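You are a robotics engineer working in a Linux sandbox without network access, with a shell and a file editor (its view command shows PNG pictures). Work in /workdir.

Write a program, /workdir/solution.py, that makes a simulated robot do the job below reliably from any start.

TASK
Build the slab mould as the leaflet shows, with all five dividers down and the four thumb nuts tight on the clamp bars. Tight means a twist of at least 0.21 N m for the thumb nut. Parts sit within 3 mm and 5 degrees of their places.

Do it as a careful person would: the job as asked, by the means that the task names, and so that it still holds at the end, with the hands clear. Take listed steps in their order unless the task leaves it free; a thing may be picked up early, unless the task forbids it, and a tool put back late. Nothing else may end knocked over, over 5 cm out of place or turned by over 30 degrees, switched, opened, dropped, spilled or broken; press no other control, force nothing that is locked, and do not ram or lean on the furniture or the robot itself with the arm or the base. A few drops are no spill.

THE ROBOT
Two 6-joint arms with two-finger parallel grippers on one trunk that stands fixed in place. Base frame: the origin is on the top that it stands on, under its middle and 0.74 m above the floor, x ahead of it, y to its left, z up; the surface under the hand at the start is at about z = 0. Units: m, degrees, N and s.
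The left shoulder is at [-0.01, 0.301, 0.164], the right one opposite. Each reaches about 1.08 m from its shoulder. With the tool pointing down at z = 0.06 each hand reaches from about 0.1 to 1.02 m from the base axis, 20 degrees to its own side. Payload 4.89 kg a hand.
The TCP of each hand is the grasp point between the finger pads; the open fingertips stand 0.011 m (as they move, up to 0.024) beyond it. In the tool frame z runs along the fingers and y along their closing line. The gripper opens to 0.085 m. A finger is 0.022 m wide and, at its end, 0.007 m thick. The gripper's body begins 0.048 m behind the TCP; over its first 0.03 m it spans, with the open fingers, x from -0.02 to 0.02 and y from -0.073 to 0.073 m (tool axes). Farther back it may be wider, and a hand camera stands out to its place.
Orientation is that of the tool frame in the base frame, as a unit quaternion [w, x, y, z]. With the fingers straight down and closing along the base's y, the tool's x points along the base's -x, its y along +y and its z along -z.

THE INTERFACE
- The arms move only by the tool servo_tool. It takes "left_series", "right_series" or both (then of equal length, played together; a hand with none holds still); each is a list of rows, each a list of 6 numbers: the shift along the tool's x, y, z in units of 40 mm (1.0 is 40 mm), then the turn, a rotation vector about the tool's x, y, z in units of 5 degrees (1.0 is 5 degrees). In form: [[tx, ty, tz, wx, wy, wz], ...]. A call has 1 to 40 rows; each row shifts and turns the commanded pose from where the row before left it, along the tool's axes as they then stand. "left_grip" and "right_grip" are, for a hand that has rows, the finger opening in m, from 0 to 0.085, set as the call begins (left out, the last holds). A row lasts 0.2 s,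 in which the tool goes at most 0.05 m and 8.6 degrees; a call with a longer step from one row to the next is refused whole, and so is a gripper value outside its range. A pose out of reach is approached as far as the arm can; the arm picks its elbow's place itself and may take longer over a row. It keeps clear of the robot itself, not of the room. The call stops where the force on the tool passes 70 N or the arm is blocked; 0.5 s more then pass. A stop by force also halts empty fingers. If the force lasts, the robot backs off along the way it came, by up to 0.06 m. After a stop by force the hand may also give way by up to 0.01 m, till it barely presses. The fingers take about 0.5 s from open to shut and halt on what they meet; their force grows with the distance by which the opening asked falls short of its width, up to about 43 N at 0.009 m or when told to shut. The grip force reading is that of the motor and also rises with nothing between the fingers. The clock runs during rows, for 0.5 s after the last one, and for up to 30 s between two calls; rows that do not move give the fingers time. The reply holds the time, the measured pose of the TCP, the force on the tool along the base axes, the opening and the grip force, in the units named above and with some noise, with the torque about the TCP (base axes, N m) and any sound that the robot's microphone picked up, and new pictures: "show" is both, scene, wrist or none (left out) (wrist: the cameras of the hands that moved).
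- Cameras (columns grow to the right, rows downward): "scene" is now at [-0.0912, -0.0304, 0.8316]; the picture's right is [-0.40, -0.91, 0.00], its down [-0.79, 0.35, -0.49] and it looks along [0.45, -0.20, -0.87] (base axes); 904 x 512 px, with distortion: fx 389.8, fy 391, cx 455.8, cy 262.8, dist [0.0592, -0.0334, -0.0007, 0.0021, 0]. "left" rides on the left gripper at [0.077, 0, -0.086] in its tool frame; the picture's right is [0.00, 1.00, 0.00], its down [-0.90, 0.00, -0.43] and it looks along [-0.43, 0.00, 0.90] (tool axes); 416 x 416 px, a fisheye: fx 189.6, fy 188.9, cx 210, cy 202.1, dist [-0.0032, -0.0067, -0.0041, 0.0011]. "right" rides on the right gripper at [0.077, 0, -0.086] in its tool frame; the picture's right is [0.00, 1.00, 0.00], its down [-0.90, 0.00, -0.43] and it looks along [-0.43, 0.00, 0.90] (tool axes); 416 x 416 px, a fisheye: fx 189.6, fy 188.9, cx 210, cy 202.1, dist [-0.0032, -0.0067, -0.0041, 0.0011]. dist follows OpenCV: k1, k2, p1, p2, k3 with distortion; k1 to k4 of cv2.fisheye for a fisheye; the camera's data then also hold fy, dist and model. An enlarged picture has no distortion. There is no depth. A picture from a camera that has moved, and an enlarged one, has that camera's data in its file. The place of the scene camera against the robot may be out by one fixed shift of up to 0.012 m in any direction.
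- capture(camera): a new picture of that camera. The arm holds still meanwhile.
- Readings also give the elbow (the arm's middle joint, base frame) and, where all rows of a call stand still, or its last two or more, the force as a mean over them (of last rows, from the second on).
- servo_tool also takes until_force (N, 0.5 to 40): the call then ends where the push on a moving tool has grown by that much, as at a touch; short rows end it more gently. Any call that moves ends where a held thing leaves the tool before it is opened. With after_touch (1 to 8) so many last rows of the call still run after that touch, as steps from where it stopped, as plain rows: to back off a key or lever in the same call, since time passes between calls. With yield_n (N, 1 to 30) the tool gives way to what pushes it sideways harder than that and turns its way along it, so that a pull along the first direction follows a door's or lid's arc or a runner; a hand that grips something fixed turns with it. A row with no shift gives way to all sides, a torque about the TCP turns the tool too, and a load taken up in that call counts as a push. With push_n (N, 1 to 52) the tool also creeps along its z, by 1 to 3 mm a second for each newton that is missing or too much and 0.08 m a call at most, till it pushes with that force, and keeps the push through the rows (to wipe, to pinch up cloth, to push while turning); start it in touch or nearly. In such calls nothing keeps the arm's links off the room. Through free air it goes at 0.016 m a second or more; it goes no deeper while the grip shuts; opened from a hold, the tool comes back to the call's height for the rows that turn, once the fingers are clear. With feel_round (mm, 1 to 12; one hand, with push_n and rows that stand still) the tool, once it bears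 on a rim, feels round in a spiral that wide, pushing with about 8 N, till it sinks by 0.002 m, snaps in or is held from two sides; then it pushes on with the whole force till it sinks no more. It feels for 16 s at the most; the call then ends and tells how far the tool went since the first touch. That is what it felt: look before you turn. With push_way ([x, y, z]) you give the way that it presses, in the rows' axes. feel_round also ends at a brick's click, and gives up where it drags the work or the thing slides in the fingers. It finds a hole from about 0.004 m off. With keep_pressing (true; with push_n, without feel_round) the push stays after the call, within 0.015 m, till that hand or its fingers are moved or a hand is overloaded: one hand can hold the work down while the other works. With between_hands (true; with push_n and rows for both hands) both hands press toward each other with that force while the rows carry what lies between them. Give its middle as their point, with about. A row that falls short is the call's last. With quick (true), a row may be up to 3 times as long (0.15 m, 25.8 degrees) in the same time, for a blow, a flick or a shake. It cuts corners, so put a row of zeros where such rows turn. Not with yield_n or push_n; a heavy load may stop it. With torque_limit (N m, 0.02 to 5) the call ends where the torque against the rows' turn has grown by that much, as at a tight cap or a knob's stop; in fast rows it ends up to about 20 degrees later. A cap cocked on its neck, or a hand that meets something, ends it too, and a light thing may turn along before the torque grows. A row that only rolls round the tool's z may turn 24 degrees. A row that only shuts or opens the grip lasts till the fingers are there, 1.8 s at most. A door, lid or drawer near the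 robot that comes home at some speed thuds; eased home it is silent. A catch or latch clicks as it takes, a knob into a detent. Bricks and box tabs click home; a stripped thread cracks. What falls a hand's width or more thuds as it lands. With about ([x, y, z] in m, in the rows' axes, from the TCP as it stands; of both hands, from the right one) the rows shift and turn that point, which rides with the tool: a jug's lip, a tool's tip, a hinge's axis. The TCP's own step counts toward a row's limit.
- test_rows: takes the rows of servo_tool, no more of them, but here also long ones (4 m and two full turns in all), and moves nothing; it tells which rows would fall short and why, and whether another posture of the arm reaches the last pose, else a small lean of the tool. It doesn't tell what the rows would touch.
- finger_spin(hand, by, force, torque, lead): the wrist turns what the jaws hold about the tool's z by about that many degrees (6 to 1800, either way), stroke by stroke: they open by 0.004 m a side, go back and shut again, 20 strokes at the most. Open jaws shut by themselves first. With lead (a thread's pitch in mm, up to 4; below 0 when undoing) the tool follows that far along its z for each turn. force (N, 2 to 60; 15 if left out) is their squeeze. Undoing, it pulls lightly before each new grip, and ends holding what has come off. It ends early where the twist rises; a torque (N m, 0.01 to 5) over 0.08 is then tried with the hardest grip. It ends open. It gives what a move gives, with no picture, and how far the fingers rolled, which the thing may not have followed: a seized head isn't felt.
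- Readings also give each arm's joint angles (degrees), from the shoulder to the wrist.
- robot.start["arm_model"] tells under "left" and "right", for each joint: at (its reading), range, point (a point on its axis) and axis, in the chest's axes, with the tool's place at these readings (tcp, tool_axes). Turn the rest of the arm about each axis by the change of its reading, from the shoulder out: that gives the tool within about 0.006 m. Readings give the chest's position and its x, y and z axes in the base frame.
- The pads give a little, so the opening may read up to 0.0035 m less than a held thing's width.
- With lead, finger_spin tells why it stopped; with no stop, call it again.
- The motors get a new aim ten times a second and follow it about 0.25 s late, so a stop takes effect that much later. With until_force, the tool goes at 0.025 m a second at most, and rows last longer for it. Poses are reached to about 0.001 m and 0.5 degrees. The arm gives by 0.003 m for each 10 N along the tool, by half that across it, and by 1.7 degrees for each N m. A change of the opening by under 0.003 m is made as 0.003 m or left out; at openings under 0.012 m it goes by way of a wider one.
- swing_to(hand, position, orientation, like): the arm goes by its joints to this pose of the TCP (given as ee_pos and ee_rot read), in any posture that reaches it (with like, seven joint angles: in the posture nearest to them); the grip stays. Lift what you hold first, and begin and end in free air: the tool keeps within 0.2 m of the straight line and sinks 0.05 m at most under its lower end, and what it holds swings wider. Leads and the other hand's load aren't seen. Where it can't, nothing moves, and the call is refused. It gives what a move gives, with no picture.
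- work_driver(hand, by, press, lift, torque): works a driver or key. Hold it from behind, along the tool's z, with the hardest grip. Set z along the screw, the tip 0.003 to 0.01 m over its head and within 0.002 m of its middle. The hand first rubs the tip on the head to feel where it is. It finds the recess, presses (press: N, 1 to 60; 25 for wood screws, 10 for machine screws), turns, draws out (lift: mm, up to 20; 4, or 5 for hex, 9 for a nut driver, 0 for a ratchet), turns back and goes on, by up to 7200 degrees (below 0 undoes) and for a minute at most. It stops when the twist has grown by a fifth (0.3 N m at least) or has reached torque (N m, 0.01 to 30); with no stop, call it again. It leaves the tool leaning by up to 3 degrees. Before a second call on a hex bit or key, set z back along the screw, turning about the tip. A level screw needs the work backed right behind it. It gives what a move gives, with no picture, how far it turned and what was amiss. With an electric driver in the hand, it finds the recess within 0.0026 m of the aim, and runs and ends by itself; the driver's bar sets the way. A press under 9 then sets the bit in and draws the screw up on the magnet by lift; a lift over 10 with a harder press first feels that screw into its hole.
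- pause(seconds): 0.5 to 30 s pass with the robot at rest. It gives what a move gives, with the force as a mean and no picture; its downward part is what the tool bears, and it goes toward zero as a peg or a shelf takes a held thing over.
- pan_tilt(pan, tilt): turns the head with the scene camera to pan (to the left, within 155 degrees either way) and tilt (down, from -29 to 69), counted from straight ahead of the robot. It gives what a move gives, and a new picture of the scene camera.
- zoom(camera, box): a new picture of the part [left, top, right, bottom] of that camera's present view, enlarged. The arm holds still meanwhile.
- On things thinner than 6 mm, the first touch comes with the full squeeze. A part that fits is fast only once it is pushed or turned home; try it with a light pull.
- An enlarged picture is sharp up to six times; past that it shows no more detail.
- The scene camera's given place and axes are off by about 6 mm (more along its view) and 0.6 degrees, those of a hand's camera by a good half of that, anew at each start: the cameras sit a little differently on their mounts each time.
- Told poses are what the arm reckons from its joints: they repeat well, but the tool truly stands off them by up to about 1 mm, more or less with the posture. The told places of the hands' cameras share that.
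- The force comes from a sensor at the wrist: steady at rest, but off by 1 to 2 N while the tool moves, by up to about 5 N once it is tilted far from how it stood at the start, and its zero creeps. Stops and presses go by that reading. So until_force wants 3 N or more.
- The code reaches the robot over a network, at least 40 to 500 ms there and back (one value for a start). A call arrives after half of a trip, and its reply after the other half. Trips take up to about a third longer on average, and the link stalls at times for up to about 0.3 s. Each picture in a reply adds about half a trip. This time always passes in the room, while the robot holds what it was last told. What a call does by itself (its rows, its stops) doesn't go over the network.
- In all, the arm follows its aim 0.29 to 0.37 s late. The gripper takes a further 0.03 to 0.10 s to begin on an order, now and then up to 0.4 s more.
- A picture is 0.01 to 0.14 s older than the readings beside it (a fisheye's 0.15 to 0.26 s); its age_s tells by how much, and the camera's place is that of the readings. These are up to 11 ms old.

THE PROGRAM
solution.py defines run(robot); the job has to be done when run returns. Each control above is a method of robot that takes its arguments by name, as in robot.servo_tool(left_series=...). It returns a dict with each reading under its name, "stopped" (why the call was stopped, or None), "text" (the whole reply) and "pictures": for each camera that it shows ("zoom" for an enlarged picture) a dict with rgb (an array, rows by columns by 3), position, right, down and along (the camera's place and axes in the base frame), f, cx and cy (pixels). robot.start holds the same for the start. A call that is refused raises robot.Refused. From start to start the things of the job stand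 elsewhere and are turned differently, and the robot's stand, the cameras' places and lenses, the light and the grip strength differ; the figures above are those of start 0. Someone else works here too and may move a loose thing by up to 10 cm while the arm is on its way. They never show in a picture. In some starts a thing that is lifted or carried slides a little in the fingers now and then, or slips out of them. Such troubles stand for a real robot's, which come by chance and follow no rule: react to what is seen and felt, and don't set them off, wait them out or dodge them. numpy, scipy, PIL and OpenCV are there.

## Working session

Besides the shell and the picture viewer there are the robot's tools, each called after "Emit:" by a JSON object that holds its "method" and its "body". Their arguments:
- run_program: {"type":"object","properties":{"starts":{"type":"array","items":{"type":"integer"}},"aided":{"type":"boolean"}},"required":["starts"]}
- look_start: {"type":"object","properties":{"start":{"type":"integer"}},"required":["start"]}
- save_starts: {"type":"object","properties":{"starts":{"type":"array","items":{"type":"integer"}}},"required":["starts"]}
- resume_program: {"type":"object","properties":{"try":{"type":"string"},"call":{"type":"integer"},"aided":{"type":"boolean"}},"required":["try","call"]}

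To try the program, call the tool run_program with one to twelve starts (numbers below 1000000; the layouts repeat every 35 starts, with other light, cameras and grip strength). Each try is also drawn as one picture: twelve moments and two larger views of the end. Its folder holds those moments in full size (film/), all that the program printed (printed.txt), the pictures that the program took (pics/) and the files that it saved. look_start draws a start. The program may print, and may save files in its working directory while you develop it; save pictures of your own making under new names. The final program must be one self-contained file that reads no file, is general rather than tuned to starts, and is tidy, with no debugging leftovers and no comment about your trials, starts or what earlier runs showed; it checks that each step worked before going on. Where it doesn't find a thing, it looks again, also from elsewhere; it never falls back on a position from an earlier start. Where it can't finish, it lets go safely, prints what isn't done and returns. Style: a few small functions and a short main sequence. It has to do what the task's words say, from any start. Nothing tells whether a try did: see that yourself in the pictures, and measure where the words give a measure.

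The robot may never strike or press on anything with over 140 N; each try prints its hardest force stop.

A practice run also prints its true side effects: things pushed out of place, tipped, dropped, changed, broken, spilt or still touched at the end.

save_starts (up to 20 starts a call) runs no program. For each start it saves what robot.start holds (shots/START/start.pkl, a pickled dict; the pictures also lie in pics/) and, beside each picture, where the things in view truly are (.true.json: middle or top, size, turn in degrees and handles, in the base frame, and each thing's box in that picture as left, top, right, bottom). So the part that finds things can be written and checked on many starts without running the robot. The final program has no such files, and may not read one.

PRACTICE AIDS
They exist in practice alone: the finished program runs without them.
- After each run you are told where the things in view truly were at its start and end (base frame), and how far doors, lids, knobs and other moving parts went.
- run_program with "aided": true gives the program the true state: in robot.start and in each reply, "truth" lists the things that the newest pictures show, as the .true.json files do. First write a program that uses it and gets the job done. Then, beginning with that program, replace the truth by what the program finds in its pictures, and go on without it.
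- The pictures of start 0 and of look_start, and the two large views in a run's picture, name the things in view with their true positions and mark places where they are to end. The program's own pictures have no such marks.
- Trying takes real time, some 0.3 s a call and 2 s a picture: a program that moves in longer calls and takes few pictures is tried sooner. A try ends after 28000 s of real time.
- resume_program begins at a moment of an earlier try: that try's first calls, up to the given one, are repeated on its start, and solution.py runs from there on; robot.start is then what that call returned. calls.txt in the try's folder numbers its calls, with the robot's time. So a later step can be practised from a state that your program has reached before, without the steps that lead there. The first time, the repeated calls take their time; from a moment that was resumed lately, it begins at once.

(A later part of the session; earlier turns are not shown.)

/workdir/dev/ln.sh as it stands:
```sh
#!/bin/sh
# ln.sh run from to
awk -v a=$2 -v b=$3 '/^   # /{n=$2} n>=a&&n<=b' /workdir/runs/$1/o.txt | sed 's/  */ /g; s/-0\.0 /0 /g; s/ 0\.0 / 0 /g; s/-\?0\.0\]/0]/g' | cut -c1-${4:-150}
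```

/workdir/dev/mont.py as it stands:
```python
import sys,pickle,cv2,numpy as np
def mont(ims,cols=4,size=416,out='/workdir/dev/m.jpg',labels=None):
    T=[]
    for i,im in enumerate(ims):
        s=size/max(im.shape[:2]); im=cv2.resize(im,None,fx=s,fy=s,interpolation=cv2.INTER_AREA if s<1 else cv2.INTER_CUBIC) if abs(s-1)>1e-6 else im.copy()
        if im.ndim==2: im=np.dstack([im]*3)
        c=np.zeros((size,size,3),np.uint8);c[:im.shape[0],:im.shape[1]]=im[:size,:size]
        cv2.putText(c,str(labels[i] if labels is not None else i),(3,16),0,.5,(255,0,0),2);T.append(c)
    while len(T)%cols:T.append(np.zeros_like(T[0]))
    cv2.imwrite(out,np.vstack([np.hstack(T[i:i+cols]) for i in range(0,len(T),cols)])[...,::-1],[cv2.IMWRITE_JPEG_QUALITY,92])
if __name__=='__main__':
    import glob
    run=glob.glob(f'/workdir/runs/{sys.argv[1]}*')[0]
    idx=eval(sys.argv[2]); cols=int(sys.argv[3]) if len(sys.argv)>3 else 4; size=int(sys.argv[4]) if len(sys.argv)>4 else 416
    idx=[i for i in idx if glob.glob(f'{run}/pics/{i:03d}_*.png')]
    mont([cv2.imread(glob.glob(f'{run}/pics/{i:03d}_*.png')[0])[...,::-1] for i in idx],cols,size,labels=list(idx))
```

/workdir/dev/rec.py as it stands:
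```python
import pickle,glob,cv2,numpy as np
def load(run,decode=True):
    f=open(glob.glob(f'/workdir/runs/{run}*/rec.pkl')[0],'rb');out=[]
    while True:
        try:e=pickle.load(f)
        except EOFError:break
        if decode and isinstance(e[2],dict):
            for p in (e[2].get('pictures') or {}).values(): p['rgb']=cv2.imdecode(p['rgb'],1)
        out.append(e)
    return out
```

View /workdir/runs/045_start126/film.png

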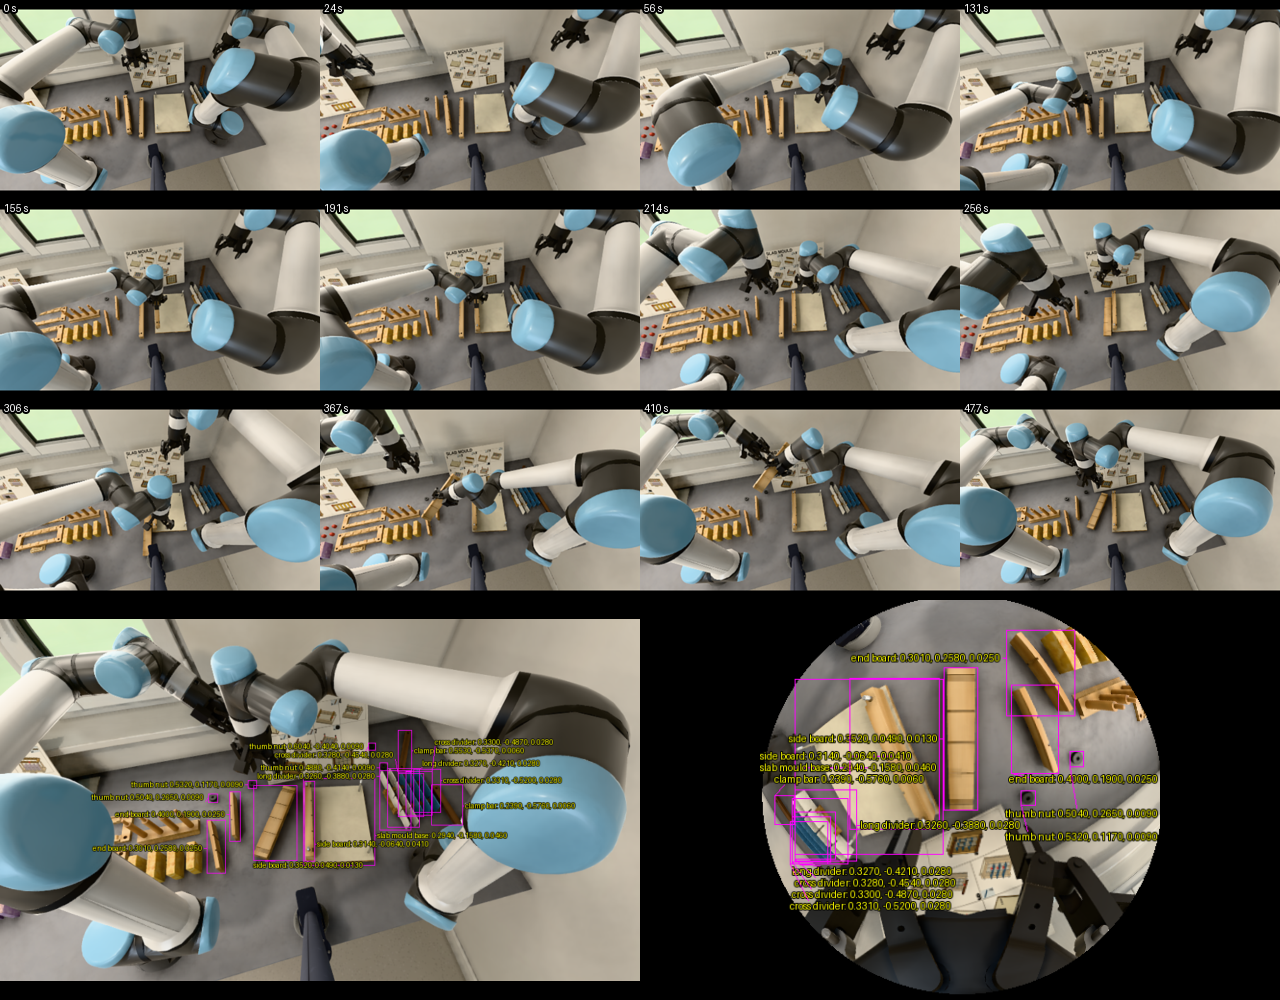

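```bash
cd /workdir; dev/ln.sh 045_start126 108 179 | cut -c1-210 | head -90
```

```text
 # 108 t304 L 1 LOOK [163.6 22.7 240.6 | -54.0 0.1 0.1] F 0.09 -0.05 -0.3 M 0.09 0.01 0.03 w85.2 
 # 109 t306 L 2 grip=0.085 [141.4 -63.0 240.1 | -54.1 0.2 0.3] F -0.2 0.4 -0.6 M -0.05 -0.05 -0.01 w85.2 
 # 110 t307 L 1 LOOK [141.5 -62.8 240.0 | -54.0 0.1 0.1] F -0.08 0.45 -0.47 M -0.04 -0.03 -0.01 w85.2 
 cands 0.74[172. -11. 12.] t87 0.73[172. -11. 13.] t90 0.73[172. -11. 13.] t90 0.73[172. -11. 13.] t90 0.73[172. -11. 13.] t90
 found side board [286. 50. 26.] False [177.1 14.6 0.7 | -12.1 0.4 3.1]
 TRUE None
> take grip 1.0 right side board[177.1 14.6 0.7 | -12.1 0.4 3.1] hand[-29.0 0 25.0 | 180.0 0 0] o64
 # 111 t321 L 6 [60.5 120.2 381.1 | -70.0 -0.1 -0.3] F -0.1 0.1 -0.4 M 0.02 -0.05 0 w85.2 
 # 112 t326 R 21 [149.2 15.1 109.4 | 168.1 -0.3 -2.9] F -0.4 0.4 0.2 M -0.04 -0.05 0.03 w85.2 
 # 113 t328 R 2 grip=0.064 [149.8 17.0 64.9 | 167.9 -0.3 -2.8] F 0.3 -0.1 0.4 M 0.03 0.05 0 w63.9 
 # 114 t330 R 1 until_force=6 [149.8 19.3 24.8 | 167.9 -0.3 -2.8] F -0.2 -0.5 0.3 M 0.08 -0.01 0 w63.9 
 # 115 t331 R 1 LOOK [149.9 19.1 24.7 | 167.9 -0.3 -2.8] F -0.11 -0.49 0.52 M 0.11 0.03 -0.01 w63.9 
 # 116 t333 R 1 grip=0.0 [150.0 19.2 24.9 | 167.9 -0.3 -2.8] F -0.01 -0.37 0.73 M 0.06 0.07 0.01 w50.7 
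 # 117 t334 R 1 LOOK [150.0 19.2 24.9 | 167.9 -0.3 -2.8] F -0.02 -0.42 0.58 M 0.04 -0.01 -0.02 w50.7 
 # 118 t338 R 2 until_force=12 [150.1 16.2 111.3 | 167.2 0.1 -3.8] F 2.6 4.0 -4.3 M 0.3 -0.3 -0.45 w50.1 
> hand_over right
 # 119 t342 R 8 [303.0 108.1 245.9 | 179.9 -0.4 -45.2] F -1.4 0.8 -0.7 M -0.26 -0.1 -0.09 w50.1 
 # 120 t343 R 1 LOOK [302.8 108.1 245.7 | 179.9 -0.4 -45.2] F -1.34 0.72 -0.64 M -0.27 -0.08 -0.07 w50.1 
 # 121 t347 L 15 grip=0.05 [365.2 195.6 317.4 | -0.3 0.6 -44.6] F -0.6 0.3 -0.9 M -0.12 -0.03 0.01 w50.4 
 # 122 t351 L 2 until_force=6 [365.0 146.3 268.6 | -0.2 0.4 -44.8] F -1.0 0.6 -0.2 M -0.11 -0.06 0.02 w50.4 STOP touch 
!! TROUBLE the left arm was stopped on its way (stopped in row 2 (left hand): the force on the tool changed by as much as was asked; the commanded pos
 # 123 t352 L 2 [364.9 195.5 317.6 | -0.1 0.2 -44.7] F -0.6 0 -0.9 M -0.06 -0.03 0.02 w50.4 
> back_off
===== side board call 123 t 352.4 cpu 142
> hand_over right
 # 124 t355 R 4 [309.5 119.6 244.0 | 154.6 -0.2 -45.0] F -0.3 -0.7 -1.9 M 0.03 0.04 0.05 w50.1 
 # 125 t356 R 1 LOOK [309.6 119.6 243.8 | 154.6 -0.2 -45.0] F -0.5 -0.72 -1.64 M -0.02 0.05 0.04 w50.1 
 # 126 t358 L 4 grip=0.05 [403.4 172.1 315.7 | -25.7 0.2 -45.0] F -0.8 0.3 -0.6 M -0.05 0 0.06 w50.1 
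 # 127 t362 L 2 until_force=6 [382.0 127.5 267.0 | -25.6 0.2 -45.2] F -0.2 0.8 -0.1 M -0.07 0.04 0.03 w50.4 STOP touch 
!! TROUBLE the left arm was stopped on its way (stopped in row 2 (left hand): the force on the tool changed by as much as was asked; the commanded pos
 # 128 t364 L 2 [402.7 172.1 315.7 | -25.5 0.1 -45.0] F -0.7 0.4 -0.6 M -0.07 0 0.03 w50.4 
> back_off
===== side board call 128 t 363.6 cpu 144
> hand_over right
 # 129 t367 L 6 [424.4 209.3 380.2 | -10.0 0 0] F -0.2 0 -0.4 M 0.04 -0.07 -0.01 w50.4 
 # 130 t368 R 3 [408.7 119.7 243.3 | 154.6 -0.6 -45.2] F -1.0 -0.6 -1.6 M 0.01 0 -0.04 w50.1 
 # 131 t369 R 1 LOOK [409.1 119.7 243.5 | 154.6 -0.6 -45.2] F -0.87 -0.46 -1.36 M -0.03 0.02 -0.05 w50.1 
 # 132 t372 L 6 grip=0.05 [503.2 171.5 315.2 | -25.4 0.3 -44.8] F -0.6 1.0 -0.5 M -0.15 0.01 0.06 w50.1 
 # 133 t376 L 2 until_force=6 [481.7 127.2 265.4 | -25.4 0.4 -44.9] F 0.6 2.0 0.6 M -0.09 0.04 0.01 w50.4 STOP touch 
!! TROUBLE the left arm was stopped on its way (stopped in row 2 (left hand): the force on the tool changed by as much as was asked; the commanded pos
 # 134 t377 L 2 [503.2 172.1 315.8 | -25.4 0.3 -44.6] F -0.8 0.6 -0.5 M -0.07 -0.03 0.04 w50.4 
> back_off
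===== side board call 134 t 376.8 cpu 145
> hand_over right
 # 135 t380 R 4 [309.7 119.2 345.0 | 154.6 -0.5 -45.1] F -0.7 -0.2 -1.9 M 0.02 0.01 -0.02 w50.1 
 # 136 t381 R 1 LOOK [309.7 119.3 345.0 | 154.6 -0.5 -45.1] F -0.99 -0.13 -1.62 M -0.05 0.01 -0.03 w50.1 
 # 137 t382 L 4 grip=0.05 [404.1 172.2 417.7 | -25.5 0.3 -44.9] F -0.5 0.4 -0.7 M -0.08 0.02 0.02 w50.4 
 # 138 t386 L 2 until_force=6 [382.3 127.1 367.4 | -25.6 0.4 -45.2] F -0.3 1.2 0 M -0.17 0.03 0.08 w50.4 STOP touch 
!! TROUBLE the left arm was stopped on its way (stopped in row 2 (left hand): the force on the tool changed by as much as was asked; the commanded pos
 # 139 t388 L 2 [403.7 172.3 417.0 | -25.5 0.3 -45.0] F -0.8 0.6 -0.3 M -0.07 -0.04 0.04 w50.4 
> back_off
===== side board call 139 t 387.7 cpu 146
> hand_over right
 # 140 t391 L 7 [455.5 275.9 380.2 | -0.1 0 -0.2] F 0.1 0 -0.3 M 0.01 0.01 0.03 w50.4 
 # 141 t392 R 3 [409.5 117.4 342.3 | 154.2 -0.9 -45.0] F -1.0 -0.4 -1.5 M -0.04 0 -0.03 w50.1 
 # 142 t394 R 1 LOOK [409.1 117.3 342.6 | 154.2 -0.8 -45.0] F -0.94 -0.34 -1.55 M -0.07 -0.01 -0.04 w50.1 
 # 143 t396 L 7 grip=0.05 [504.8 168.7 414.0 | -25.8 0.8 -44.8] F -0.8 0.5 -0.5 M -0.07 0.01 0.06 w50.4 
 # 144 t400 L 2 until_force=6 [482.1 124.9 364.9 | -25.8 0.8 -45.1] F -0.1 2.1 0 M -0.13 -0.02 0.09 w50.1 STOP touch 
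!! TROUBLE the left arm was stopped on its way (stopped in row 2 (left hand): the force on the tool changed by as much as was asked; the commanded pos
 # 145 t401 L 2 [503.9 169.1 413.8 | -25.7 0.8 -44.9] F -0.8 1.0 -0.9 M -0.17 -0.01 0.09 w50.4 
> back_off
===== side board call 145 t 401.1 cpu 147
> hand_over right
 # 146 t404 R 3 [408.4 20.1 343.3 | 154.7 -0.7 -45.3] F -0.3 -0.2 -1.4 M -0.04 0.07 0.03 w50.1 
 # 147 t405 R 1 LOOK [408.5 20.1 343.5 | 154.6 -0.7 -45.3] F -0.63 -0.48 -1.36 M -0.01 0.06 0.03 w50.1 
 # 148 t406 L 3 grip=0.05 [502.6 71.5 415.3 | -25.6 0.6 -44.7] F -0.5 0.8 -0.3 M -0.09 0.05 0.05 w50.4 
 # 149 t410 L 2 until_force=6 [481.1 27.8 365.6 | -25.5 0.6 -44.9] F -0.2 0.5 0 M -0.1 0.03 0.02 w50.4 STOP touch 
!! TROUBLE the left arm was stopped on its way (stopped in row 2 (left hand): the force on the tool changed by as much as was asked; the commanded pos
 # 150 t412 L 2 [502.6 72.1 415.5 | -25.4 0.4 -44.8] F -0.8 0.9 -0.7 M -0.12 -0.01 0.08 w50.4 
> back_off
===== side board call 150 t 411.7 cpu 148
> hand_over right
 # 151 t414 R 4 [308.0 121.3 245.6 | 154.9 -0.6 -45.2] F -0.9 -0.2 -1.6 M -0.03 0.01 -0.02 w50.1 
 # 152 t416 R 1 LOOK [308.4 121.1 245.9 | 155.0 -0.5 -45.2] F -1.13 -0.1 -1.37 M -0.06 0 -0.04 w50.1 
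 # 153 t418 L 6 grip=0.05 [289.5 226.7 318.9 | -25.4 0.4 -44.9] F -0.5 0.1 -0.2 M 0.01 0.01 -0.01 w50.4 
 # 154 t422 L 2 until_force=6 [267.8 182.8 269.5 | -25.3 0.4 -44.8] F -0.9 0.4 -0.6 M -0.07 -0.03 0.07 w50.4 STOP touch 
!! TROUBLE the left arm was stopped on its way (stopped in row 2 (left hand): the force on the tool changed by as much as was asked; the commanded pos
 # 155 t423 L 2 [289.2 226.4 319.0 | -25.3 0.3 -44.9] F -0.8 0.4 -0.6 M -0.07 -0.03 0.05 w50.4 
> back_off
===== side board call 155 t 423.2 cpu 150
> hand_over right
 # 156 t426 R 3 [408.6 120.3 243.1 | 155.2 -0.5 -44.7] F -1.2 -0.6 -1.6 M -0.02 -0.02 -0.06 w50.1 
 # 157 t427 R 1 LOOK [408.1 120.2 242.8 | 155.2 -0.5 -44.7] F -1.43 -0.12 -1.49 M -0.03 -0.04 -0.08 w50.1 
 # 158 t428 L 3 grip=0.05 [389.3 225.7 314.3 | -25.1 0.5 -45.3] F -0.7 0.4 -0.5 M -0.08 -0.01 0.05 w50.4 
 # 159 t432 L 2 until_force=6 [368.3 182.0 266.2 | -24.9 0.4 -45.2] F -0.9 0.4 -0.3 M -0.06 -0.04 0.06 w50.4 STOP touch 
!! TROUBLE the left arm was stopped on its way (stopped in row 2 (left hand): the force on the tool changed by as much as was asked; the commanded pos
 # 160 t434 L 2 [389.0 226.3 314.4 | -24.9 0.3 -45.2] F -0.8 0.4 -0.3 M -0.04 -0.02 0.04 w50.4 
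> back_off
===== side board call 160 t 433.6 cpu 151
> hand_over right
```

```bash
cd /workdir; grep -v '^   #' runs/045_start137/o.txt | grep -v -e confirm -e '  err' -e '  hold' -e TRUE -e back_off| cut -c1-190 | sed -n 1,150p
```

```text
===== side board call 0 t 0.0 cpu 1
> look_round
> calibrate right
  mount [1.2 1.9 -1.9 | -0.1 -0.3 0.1] [286.6 -450.9 0.0 | -5.5 0.0 0.0]
> calibrate left
  mount [-0.6 3.6 2.0 | -0.5 -0.0 -0.4] [287.2 -450.9 0.0 | -5.5 0.0 0.0]
  room [568.6 -507.5 130.0 | 3.0 30.0 0.0] [663.4 -502.5 130.0 | 3.0 -8.7 0.0] [603.0 605.8 130.0 | 0.0 30.0 0.0] [698.0 605.8 130.0 | 0.0 -8.7 0.0] [1242.0 0.0 0.0 | 0.0 0.0 0.0] [742.0 749
  base [287.2 -450.9 0.0 | -5.5 0.0 0.0] clutter 2082
  stock side board [355.2 -245.7 0.0 | -4.6 0.0 0.0] [373.3 -174.2 0.0 | 177.8 0.0 0.0]
  stock end board [270.9 -52.1 0.0 | -174.1 0.0 0.0] [318.1 -124.6 0.0 | 4.9 0.0 0.0]
  stock long divider [235.1 -675.5 6.0 | -14.4 0.0 0.0] [243.8 -642.1 6.0 | -14.1 0.0 0.0]
  stock cross divider [227.6 -707.3 6.0 | -14.2 0.0 0.0] [216.5 -738.8 6.0 | -14.4 0.0 0.0]
  stock clamp bar [357.6 -841.9 0.0 | 0.7 0.0 0.0]
  stock thumb nut [444.2 -79.3 0.0 | 0.0 0.0 0.0] [524.6 -63.7 0.0 | 0.0 0.0 0.0] [507.7 -793.4 0.0 | 0.0 0.0 0.0]
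===== side board call 31 t 65.7 cpu 43
> inspect grip 0.2 left side board[373.3 -174.2 0.0 | 177.8 0.0 0.0] hand[0.0 0.0 53.0 | 180.0 0.0 0.0] o40
> take grip 0.2 left side board[373.5 -173.6 0.0 | 178.1 0.0 0.0] hand[0.0 0.0 53.0 | 180.0 0.0 0.0] o40
> build_in plan 0.5 slot1 turn0 grip 0.2 left side board[373.8 -173.4 0.0 | 178.1 0.0 0.0] hand[0.0 0.0 53.0 | 180.0 0.0 0.0] o40
      mould 0.98 [287.6 -450.6 0.0 | -5.6 0.0 0.0]
excess 0.1
      mould 0.94 [287.4 -451.2 0.0 | -5.7 0.0 0.0] s1(-0.1 0.2 -0.1)
===== side board call 58 t 138.2 cpu 45
> slide grip 0.3 left side board[297.0 -354.9 16.0 | 174.2 0.0 0.0] hand[0.0 0.0 53.0 | 180.0 0.0 0.0] o40 [302.4 -411.2 0.0 | -5.7 0.0 0.0]
      mould 0.89 [287.2 -450.8 0.0 | -5.6 0.0 0.0] s1(-0.1 0.1 -0.2)
      mould 0.90 [300.6 -413.5 0.0 | -6.0 0.0 0.0] s1(-0.6 -0.4 -0.1)
===== side board call 70 t 157.5 cpu 46
> move_aside side board[355.6 -245.1 0.0 | -4.5 0.0 0.0]
> inspect grip 0.2 right side board[355.6 -245.1 0.0 | -4.5 0.0 0.0] hand[0.0 0.0 53.0 | 0.0 0.0 0.0] o40
> take grip 0.2 right side board[355.5 -245.2 0.0 | -4.5 0.0 0.0] hand[0.0 0.0 53.0 | 0.0 0.0 0.0] o40
> set_down grip 0.2 right side board[355.9 -245.0 0.0 | -4.5 0.0 0.0] hand[0.0 0.0 53.0 | 0.0 0.0 0.0] o40 [600.0 -100.0 0.0 | 90.0 0.0 0.0]
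===== side board call 86 t 195.5 cpu 53
> slide grip 0.1 right side board[311.3 -316.6 16.0 | 173.9 0.0 0.0] hand[0.0 0.0 53.0 | 180.0 0.0 0.0] o40 [300.6 -273.5 0.0 | 9.0 0.0 0.0]
      mould 0.86 [299.8 -413.9 0.0 | -6.1 0.0 0.0] s1(-0.8 -0.7 -0.1)
      mould 0.93 [301.7 -274.4 0.0 | 8.1 0.0 0.0] s1(0.4 -0.9 -0.1)
===== side board call 98 t 220.8 cpu 55
> inspect grip 0.3 right side board[600.0 -100.0 0.0 | 90.0 0.0 0.0] hand[0.0 0.0 53.0 | 0.0 0.0 0.0] o40
> take grip 0.3 right side board[600.8 -101.2 0.0 | 89.6 0.0 0.0] hand[0.0 0.0 53.0 | 0.0 0.0 0.0] o40
!! TROUBLE the fingers met something beside a side board
===== side board call 104 t 235.6 cpu 57
> inspect grip 0.9 right side board[600.8 -101.2 0.0 | 89.6 0.0 0.0] hand[29.0 0.0 53.0 | 0.0 0.0 0.0] o40
!! TROUBLE no grip on a side board
===== side board call 107 t 241.4 cpu 59
> move_aside end board[271.1 -51.8 0.0 | -174.2 0.0 0.0]
> inspect grip 0.2 right end board[271.1 -51.8 0.0 | -174.2 0.0 0.0] hand[0.0 0.0 53.0 | 180.0 0.0 0.0] o26
> take grip 0.2 right end board[271.3 -51.3 0.0 | -174.3 0.0 0.0] hand[0.0 0.0 53.0 | 180.0 0.0 0.0] o26
> set_down grip 0.2 right end board[271.5 -51.1 0.0 | -174.4 0.0 0.0] hand[0.0 0.0 53.0 | 180.0 0.0 0.0] o26 [150.0 50.0 0.0 | -90.0 0.0 0.0]
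===== side board call 124 t 277.1 cpu 62
> move_aside end board[318.5 -124.1 0.0 | 4.6 0.0 0.0]
> inspect grip 1.0 right end board[318.5 -124.1 0.0 | 4.6 0.0 0.0] hand[0.0 0.0 53.0 | 0.0 0.0 0.0] o26
> take grip 1.0 right end board[318.4 -123.9 0.0 | 4.9 0.0 0.0] hand[0.0 0.0 53.0 | 0.0 0.0 0.0] o26
> set_down grip 1.0 right end board[318.8 -123.5 0.0 | 4.7 0.0 0.0] hand[0.0 0.0 53.0 | 0.0 0.0 0.0] o26 [500.0 50.0 0.0 | 60.0 0.0 0.0]
===== side board call 139 t 308.8 cpu 66
> slide grip 0.2 right side board[287.6 -177.5 16.0 | -172.0 0.0 0.0] hand[0.0 0.0 53.0 | 180.0 0.0 0.0] o40 [331.7 -194.4 0.0 | -21.9 0.0 0.0]
      mould 0.91 [301.7 -274.5 0.0 | 8.0 0.0 0.0] s1(0.6 -1.1 -0.1)
      mould 0.88 [331.7 -195.0 0.0 | -20.1 0.0 0.0] s1(-0.2 -1.1 -0.1)
===== side board call 151 t 332.7 cpu 68
> move_aside thumb nut[446.1 -78.0 0.0 | 0.0 0.0 0.0]
> inspect grip 0.2 right thumb nut[446.1 -78.0 0.0 | 0.0 0.0 0.0] hand[0.0 0.0 29.0 | 60.0 0.0 0.0] o44
> take grip 0.2 right thumb nut[446.0 -77.9 0.0 | 0.0 0.0 0.0] hand[0.0 0.0 29.0 | 60.0 0.0 0.0] o44
!! TROUBLE a thumb nut has moved
===== side board call 157 t 350.8 cpu 71
> move_aside thumb nut[446.0 -77.9 0.0 | 0.0 0.0 0.0]
> inspect grip 0.2 right thumb nut[446.0 -77.9 0.0 | 0.0 0.0 0.0] hand[0.0 0.0 29.0 | 60.0 0.0 0.0] o44
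> take grip 0.2 right thumb nut[445.7 -77.9 0.0 | 0.0 0.0 0.0] hand[0.0 0.0 29.0 | 60.0 0.0 0.0] o44
!! TROUBLE a thumb nut has moved
===== side board call 163 t 366.8 cpu 74
> move_aside thumb nut[445.7 -77.9 0.0 | 0.0 0.0 0.0]
> inspect grip 0.2 right thumb nut[445.7 -77.9 0.0 | 0.0 0.0 0.0] hand[0.0 0.0 29.0 | 60.0 0.0 0.0] o44
> take grip 0.2 right thumb nut[445.7 -77.8 0.0 | 0.0 0.0 0.0] hand[0.0 0.0 29.0 | 60.0 0.0 0.0] o44
!! TROUBLE a thumb nut has moved
===== side board call 169 t 382.8 cpu 77
> move_aside thumb nut[445.7 -77.8 0.0 | 0.0 0.0 0.0]
> inspect grip 0.2 right thumb nut[445.7 -77.8 0.0 | 0.0 0.0 0.0] hand[0.0 0.0 29.0 | 60.0 0.0 0.0] o44
> take grip 0.2 right thumb nut[445.6 -77.9 0.0 | 0.0 0.0 0.0] hand[0.0 0.0 29.0 | 60.0 0.0 0.0] o44
!! TROUBLE a thumb nut has moved
===== side board call 175 t 398.5 cpu 79
> move_aside thumb nut[445.6 -77.9 0.0 | 0.0 0.0 0.0]
> inspect grip 0.2 right thumb nut[445.6 -77.9 0.0 | 0.0 0.0 0.0] hand[0.0 0.0 29.0 | 60.0 0.0 0.0] o44
> take grip 0.2 right thumb nut[445.8 -78.1 0.0 | 0.0 0.0 0.0] hand[0.0 0.0 29.0 | 60.0 0.0 0.0] o44
> set_down grip 0.2 right thumb nut[445.8 -78.1 0.0 | 0.0 0.0 0.0] hand[0.0 0.0 29.0 | 60.0 0.0 0.0] o44 [550.0 0.0 0.0 | 30.0 0.0 0.0]
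===== side board call 190 t 427.9 cpu 83
> slide grip 0.2 left side board[365.7 -103.0 16.0 | 159.8 0.0 0.0] hand[0.0 0.0 53.0 | 180.0 0.0 0.0] o40 [331.7 -175.0 0.0 | -20.1 0.0 0.0]
      mould 0.97 [331.5 -194.5 0.0 | -20.0 0.0 0.0] s1(-0.4 -1.2 -0.0)
      mould 0.96 [334.1 -177.4 0.0 | -19.6 0.0 0.0] s1(0.7 -1.2 -0.1)
===== side board call 203 t 451.1 cpu 84
> move_aside side board[627.1 -53.1 0.0 | 88.3 0.0 0.0]
!! TROUBLE no grip on a side board
===== side board call 203 t 451.1 cpu 84
> recover side board[627.1 -53.1 0.0 | 88.3 0.0 0.0]
      found side board [286.  26.  50.] False [627.0 -53.8 0.0 | 88.2 0.0 0.0]
> drag_clear side board[627.0 -53.8 0.0 | 88.2 0.0 0.0]
===== side board call 217 t 487.6 cpu 87
> recover side board[623.2 -173.8 0.0 | 88.2 0.0 0.0]
      found side board [286.  26.  50.] False [626.3 -155.4 0.0 | 88.3 0.0 0.0]
> drag_clear side board[626.3 -155.4 0.0 | 88.3 0.0 0.0]
===== side board call 232 t 527.7 cpu 90
> recover side board[624.5 -215.4 0.0 | 88.3 0.0 0.0]
      found side board [286.  26.  50.] False [628.5 -192.8 0.0 | 88.8 0.0 0.0]
> drag_clear side board[628.5 -192.8 0.0 | 88.8 0.0 0.0]
!! TROUBLE no grip on a fallen side board
===== side board call 239 t 543.0 cpu 92
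> recover side board[628.5 -192.8 0.0 | 88.8 0.0 0.0]
      found side board [286.  26.  50.] False [627.7 -192.6 0.0 | 88.7 0.0 0.0]
> drag_clear side board[627.7 -192.6 0.0 | 88.7 0.0 0.0]
!! TROUBLE no grip on a fallen side board
===== side board call 245 t 558.4 cpu 95
> recover side board[627.7 -192.6 0.0 | 88.7 0.0 0.0]
      cands 0.70[ 628. -193.    2.] t1 0.70[ 628. -194.    2.] t1 0.70[ 628. -194.    2.] t1 0.70[ 628. -194.    2.] t1 0.70[ 628. -194.    2.] t1
      found side board [286.  26.  50.] False [628.3 -193.5 1.7 | 88.7 0.5 -0.3]
> drag_clear side board[628.3 -193.5 1.7 | 88.7 0.5 -0.3]
!! TROUBLE no grip on a fallen side board
===== side board call 251 t 569.4 cpu 104
> recover side board[628.3 -193.5 1.7 | 88.7 0.5 -0.3]
      found side board [286.  26.  50.] False [627.6 -192.6 0.0 | 88.7 0.0 0.0]
> drag_clear side board[627.6 -192.6 0.0 | 88.7 0.0 0.0]
!! TROUBLE no grip on a fallen side board
===== side board call 257 t 590.4 cpu 106
> recover side board[627.6 -192.6 0.0 | 88.7 0.0 0.0]
      found side board [286.  26.  50.] False [627.5 -192.5 0.0 | 88.7 0.0 0.0]
> drag_clear side board[627.5 -192.5 0.0 | 88.7 0.0 0.0]
!! TROUBLE no grip on a fallen side board
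===== side board call 263 t 603.1 cpu 108
> recover side board[627.5 -192.5 0.0 | 88.7 0.0 0.0]
      found side board [286.  26.  50.] False [627.8 -192.5 0.0 | 88.7 0.0 0.0]
> move_aside thumb nut[550.2 -1.4 0.0 | 30.0 0.0 0.0]
> inspect grip 0.1 right thumb nut[550.2 -1.4 0.0 | 30.0 0.0 0.0] hand[0.0 0.0 29.0 | 0.0 0.0 0.0] o44
> take grip 0.1 right thumb nut[551.2 -1.3 0.0 | 30.0 0.0 0.0] hand[0.0 0.0 29.0 | 0.0 0.0 0.0] o44
> set_down grip 0.1 right thumb nut[551.0 -0.5 0.0 | 30.0 0.0 0.0] hand[0.0 0.0 29.0 | 0.0 0.0 0.0] o44 [600.0 50.0 0.0 | 30.0 0.0 0.0]
===== side board call 286 t 653.7 cpu 113
> recover side board[627.8 -192.5 0.0 | 88.7 0.0 0.0]
      found side board [286.  26.  50.] False [627.6 -192.7 0.0 | 88.7 0.0 0.0]
> drag_clear side board[627.6 -192.7 0.0 | 88.7 0.0 0.0]
!! TROUBLE no grip on a fallen side board
===== side board call 294 t 667.2 cpu 115
> recover side board[627.6 -192.7 0.0 | 88.7 0.0 0.0]
      found side board [286.  26.  50.] False [627.5 -192.3 0.0 | 88.7 0.0 0.0]
> drag_clear side board[627.5 -192.3 0.0 | 88.7 0.0 0.0]
!! TROUBLE no grip on a fallen side board
===== side board call 302 t 688.0 cpu 118
> recover side board[627.5 -192.3 0.0 | 88.7 0.0 0.0]
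      found side board [286.  26.  50.] False [627.4 -192.6 0.0 | 88.7 0.0 0.0]
> drag_clear side board[627.4 -192.6 0.0 | 88.7 0.0 0.0]
!! TROUBLE no grip on a fallen side board
===== side board call 310 t 708.6 cpu 121
> recover side board[627.4 -192.6 0.0 | 88.7 0.0 0.0]
      found side board [286.  26.  50.] False [627.4 -192.6 0.0 | 88.7 0.0 0.0]
> drag_clear side board[627.4 -192.6 0.0 | 88.7 0.0 0.0]
!! TROUBLE no grip on a fallen side board
===== side board call 318 t 732.2 cpu 123
> recover side board[627.4 -192.6 0.0 | 88.7 0.0 0.0]
```

```bash
cd /workdir; dev/ln.sh 045_start137 96 107 | cut -c1-210; dev/ln.sh 045_start137 151 157 | cut -c1-210; cat dev/rv.py
```

```text
 # 96 t219 R 1 [286.5 -176.5 114.0 | 8.7 -0.2 0] F 0.5 0.5 0 M -0.07 0.11 -0.05 w39.5 
 # 97 t220 R 1 grip=0.06 [285.7 -176.8 153.6 | 8.7 -0.2 0.1] F 0.4 0.2 -0.7 M -0.03 0.08 -0.05 w60.9 
 # 98 t221 R 1 LOOK [285.9 -176.7 153.7 | 8.7 -0.1 0.1] F 0.5 0.24 -0.85 M -0.08 0.03 -0.04 w60.9 
 mould 0.93 [301.7 -274.4 0 | 8.1 0 0] s1(0.4 -0.9 -0.1)
===== side board call 98 t 220.8 cpu 55
> inspect grip 0.3 right side board[600.0 -100.0 0 | 90.0 0 0] hand[0.0 0 53.0 | 0 0.0 0] o40
 # 99 t225 R 12 grip=0.06 [600.4 -100.1 137.4 | 89.8 0.1 0.2] F -0.4 0.2 0.4 M -0.02 -0.01 0 w60.9 
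 # 100 t226 R 1 LOOK [600.2 -100.1 137.5 | 89.8 0 0.2] F -0.17 0.19 0.16 M -0.05 0.01 0 w60.9 
 confirm thumb nut[525.1 -64.3 0 | 0 0.0 0] 0.88
 confirm side board[600.8 -101.2 0 | 89.6 0 0] 1.00
> take grip 0.3 right side board[600.8 -101.2 0 | 89.6 0 0] hand[0.0 0 53.0 | 0 0.0 0] o40
 # 101 t228 R 2 grip=0.04 [601.5 -101.7 92.2 | 89.4 0 0.2] F 0.2 0.3 0 M -0.04 0.06 -0.02 w39.5 
 # 102 t230 R 1 until_force=6 [601.5 -102.0 72.3 | 89.4 0 -0.2] F -1.2 0.2 2.1 M -0.05 -0.05 0 w39.5 STOP touch 
 # 103 t232 R 1 LOOK [601.4 -102.0 72.4 | 89.4 0 0] F 0.12 0.1 0.55 M 0.03 0.01 0 w39.5 
!! TROUBLE the fingers met something beside a side board
> back_off
 # 104 t236 R 2 until_force=15 [601.2 -101.7 149.5 | 89.4 0.1 0.1] F 0.2 0.5 -0.5 M -0.06 0.05 -0.03 w39.5 
===== side board call 104 t 235.6 cpu 57
> inspect grip 0.9 right side board[600.8 -101.2 0 | 89.6 0 0] hand[29.0 0 53.0 | 0 0.0 0] o40
 # 105 t238 R 3 grip=0.06 [601.0 -73.0 137.9 | 89.4 0.1 0.1] F 1.0 0.2 -0.1 M -0.02 0.15 0 w60.9 
 # 106 t240 R 1 LOOK [600.9 -73.1 138.0 | 89.4 0 0] F 0.95 0.13 0.11 M -0.02 0.12 -0.01 w60.9 
 confirm thumb nut[446.1 -78.0 0 | 0 0.0 0] 0.93
 confirm thumb nut[524.8 -64.2 0 | 0 0.0 0] 0.95
 confirm side board[627.1 -53.1 0 | 88.3 0 0] 0.79
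!! TROUBLE no grip on a side board
> back_off
 # 107 t241 R 1 until_force=15 [601.4 -72.6 149.9 | 89.4 0 0] F 0.7 0.3 0.1 M -0.05 0.14 -0.03 w60.9 
===== side board call 107 t 241.4 cpu 59
> move_aside end board[271.1 -51.8 0 | -174.2 0 0]
> inspect grip 0.2 right end board[271.1 -51.8 0 | -174.2 0 0] hand[0.0 0 53.0 | 180.0 0 0] o26
 # 151 t333 R 1 LOOK [368.0 -102.4 154.1 | -22.4 0 -0.2] F 0.83 0.94 -0.73 M -0.13 0.15 -0.03 w59.5 
 mould 0.88 [331.7 -195.0 0 | -20.1 0 0] s1(-0.2 -1.1 -0.1)
===== side board call 151 t 332.7 cpu 68
> move_aside thumb nut[446.1 -78.0 0 | 0 0.0 0]
> inspect grip 0.2 right thumb nut[446.1 -78.0 0 | 0 0.0 0] hand[0.0 0 29.0 | 60.0 0 0] o44
 # 152 t338 R 12 grip=0.06 [446.3 -77.9 113.8 | 59.8 0.3 0.2] F 0.5 1.6 -0.2 M -0.23 0.09 0.01 w59.5 
 # 153 t339 R 1 LOOK [446.2 -77.9 114.1 | 59.7 0.3 0] F 0.61 1.26 0.19 M -0.19 0.11 0.01 w59.5 
 confirm thumb nut[446.0 -77.9 0 | 0 0.0 0] 0.95
> take grip 0.2 right thumb nut[446.0 -77.9 0 | 0 0.0 0] hand[0.0 0 29.0 | 60.0 0 0] o44
 # 154 t342 R 2 grip=0.044 [446.3 -78.1 68.9 | 59.7 0.3 0] F 0.4 0.7 -0.2 M -0.11 0.1 -0.01 w43.7 
 # 155 t344 R 1 until_force=6 [446.9 -77.8 29.2 | 59.7 0.3 0] F 1.0 0.3 0 M -0.05 0.17 -0.01 w43.7 
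 # 156 t345 R 1 LOOK [446.9 -77.8 29.2 | 59.7 0.3 0] F 0.71 0.81 -0.08 M -0.09 0.09 0 w43.7 
 confirm thumb nut[446.0 -77.9 0 | 0 0.0 0] 0.58
!! TROUBLE a thumb nut has moved
> back_off
 # 157 t351 R 3 until_force=15 [446.2 -77.7 149.9 | 59.7 0.3 0] F 0.7 1.0 -0.1 M -0.15 0.12 -0.02 w43.7 
===== side board call 157 t 350.8 cpu 71
> move_aside thumb nut[446.0 -77.9 0 | 0 0.0 0]
> inspect grip 0.2 right thumb nut[446.0 -77.9 0 | 0 0.0 0] hand[0.0 0 29.0 | 60.0 0 0] o44
from core import *
from core import _load,_e6 as e6;load_ck=_load
from rec import load
from mont import mont
np.set_printoptions(precision=3,suppress=True,linewidth=170)
_R={}
def calls(run):
    if run not in _R:
        R=load(run,False);n=R[0][1].get('call',0);_R[run]={n+i:e for i,e in enumerate(R)}
    return _R[run]
def view(run,n):
    name,k,r=calls(run)[n];b=_load(run,'v%d'%n);a=[a for a in b.arms if a.side==k.get('camera',list(r['pictures'])[0])][0]
    p=dict(list(r['pictures'].values())[0]);p['rgb']=cv2.imdecode(p['rgb'],1)
    return b,a,View(p,a)
def draw(v,items,s=2):
    im=cv2.resize(v.rgb,None,fx=s,fy=s,interpolation=cv2.INTER_CUBIC)
    for P,c in items:
        for u in v.project(P): cv2.circle(im,tuple(np.int32(np.clip((u+.5)*s-.5,-1e4,1e4)*8)),7,c,-1,cv2.LINE_AA,3)
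    return im
def overlay(b,v,s=2):
    I=[]
    for p in [b.base]+b.parts:
        P=apply(p.pose,p.kind.edges[:,2]);I.append((P[v.sees(P,b.boxes(p))],(255,0,0) if p.seat is not None or p is b.base else (0,255,0)))
    return draw(v,I,s)
```

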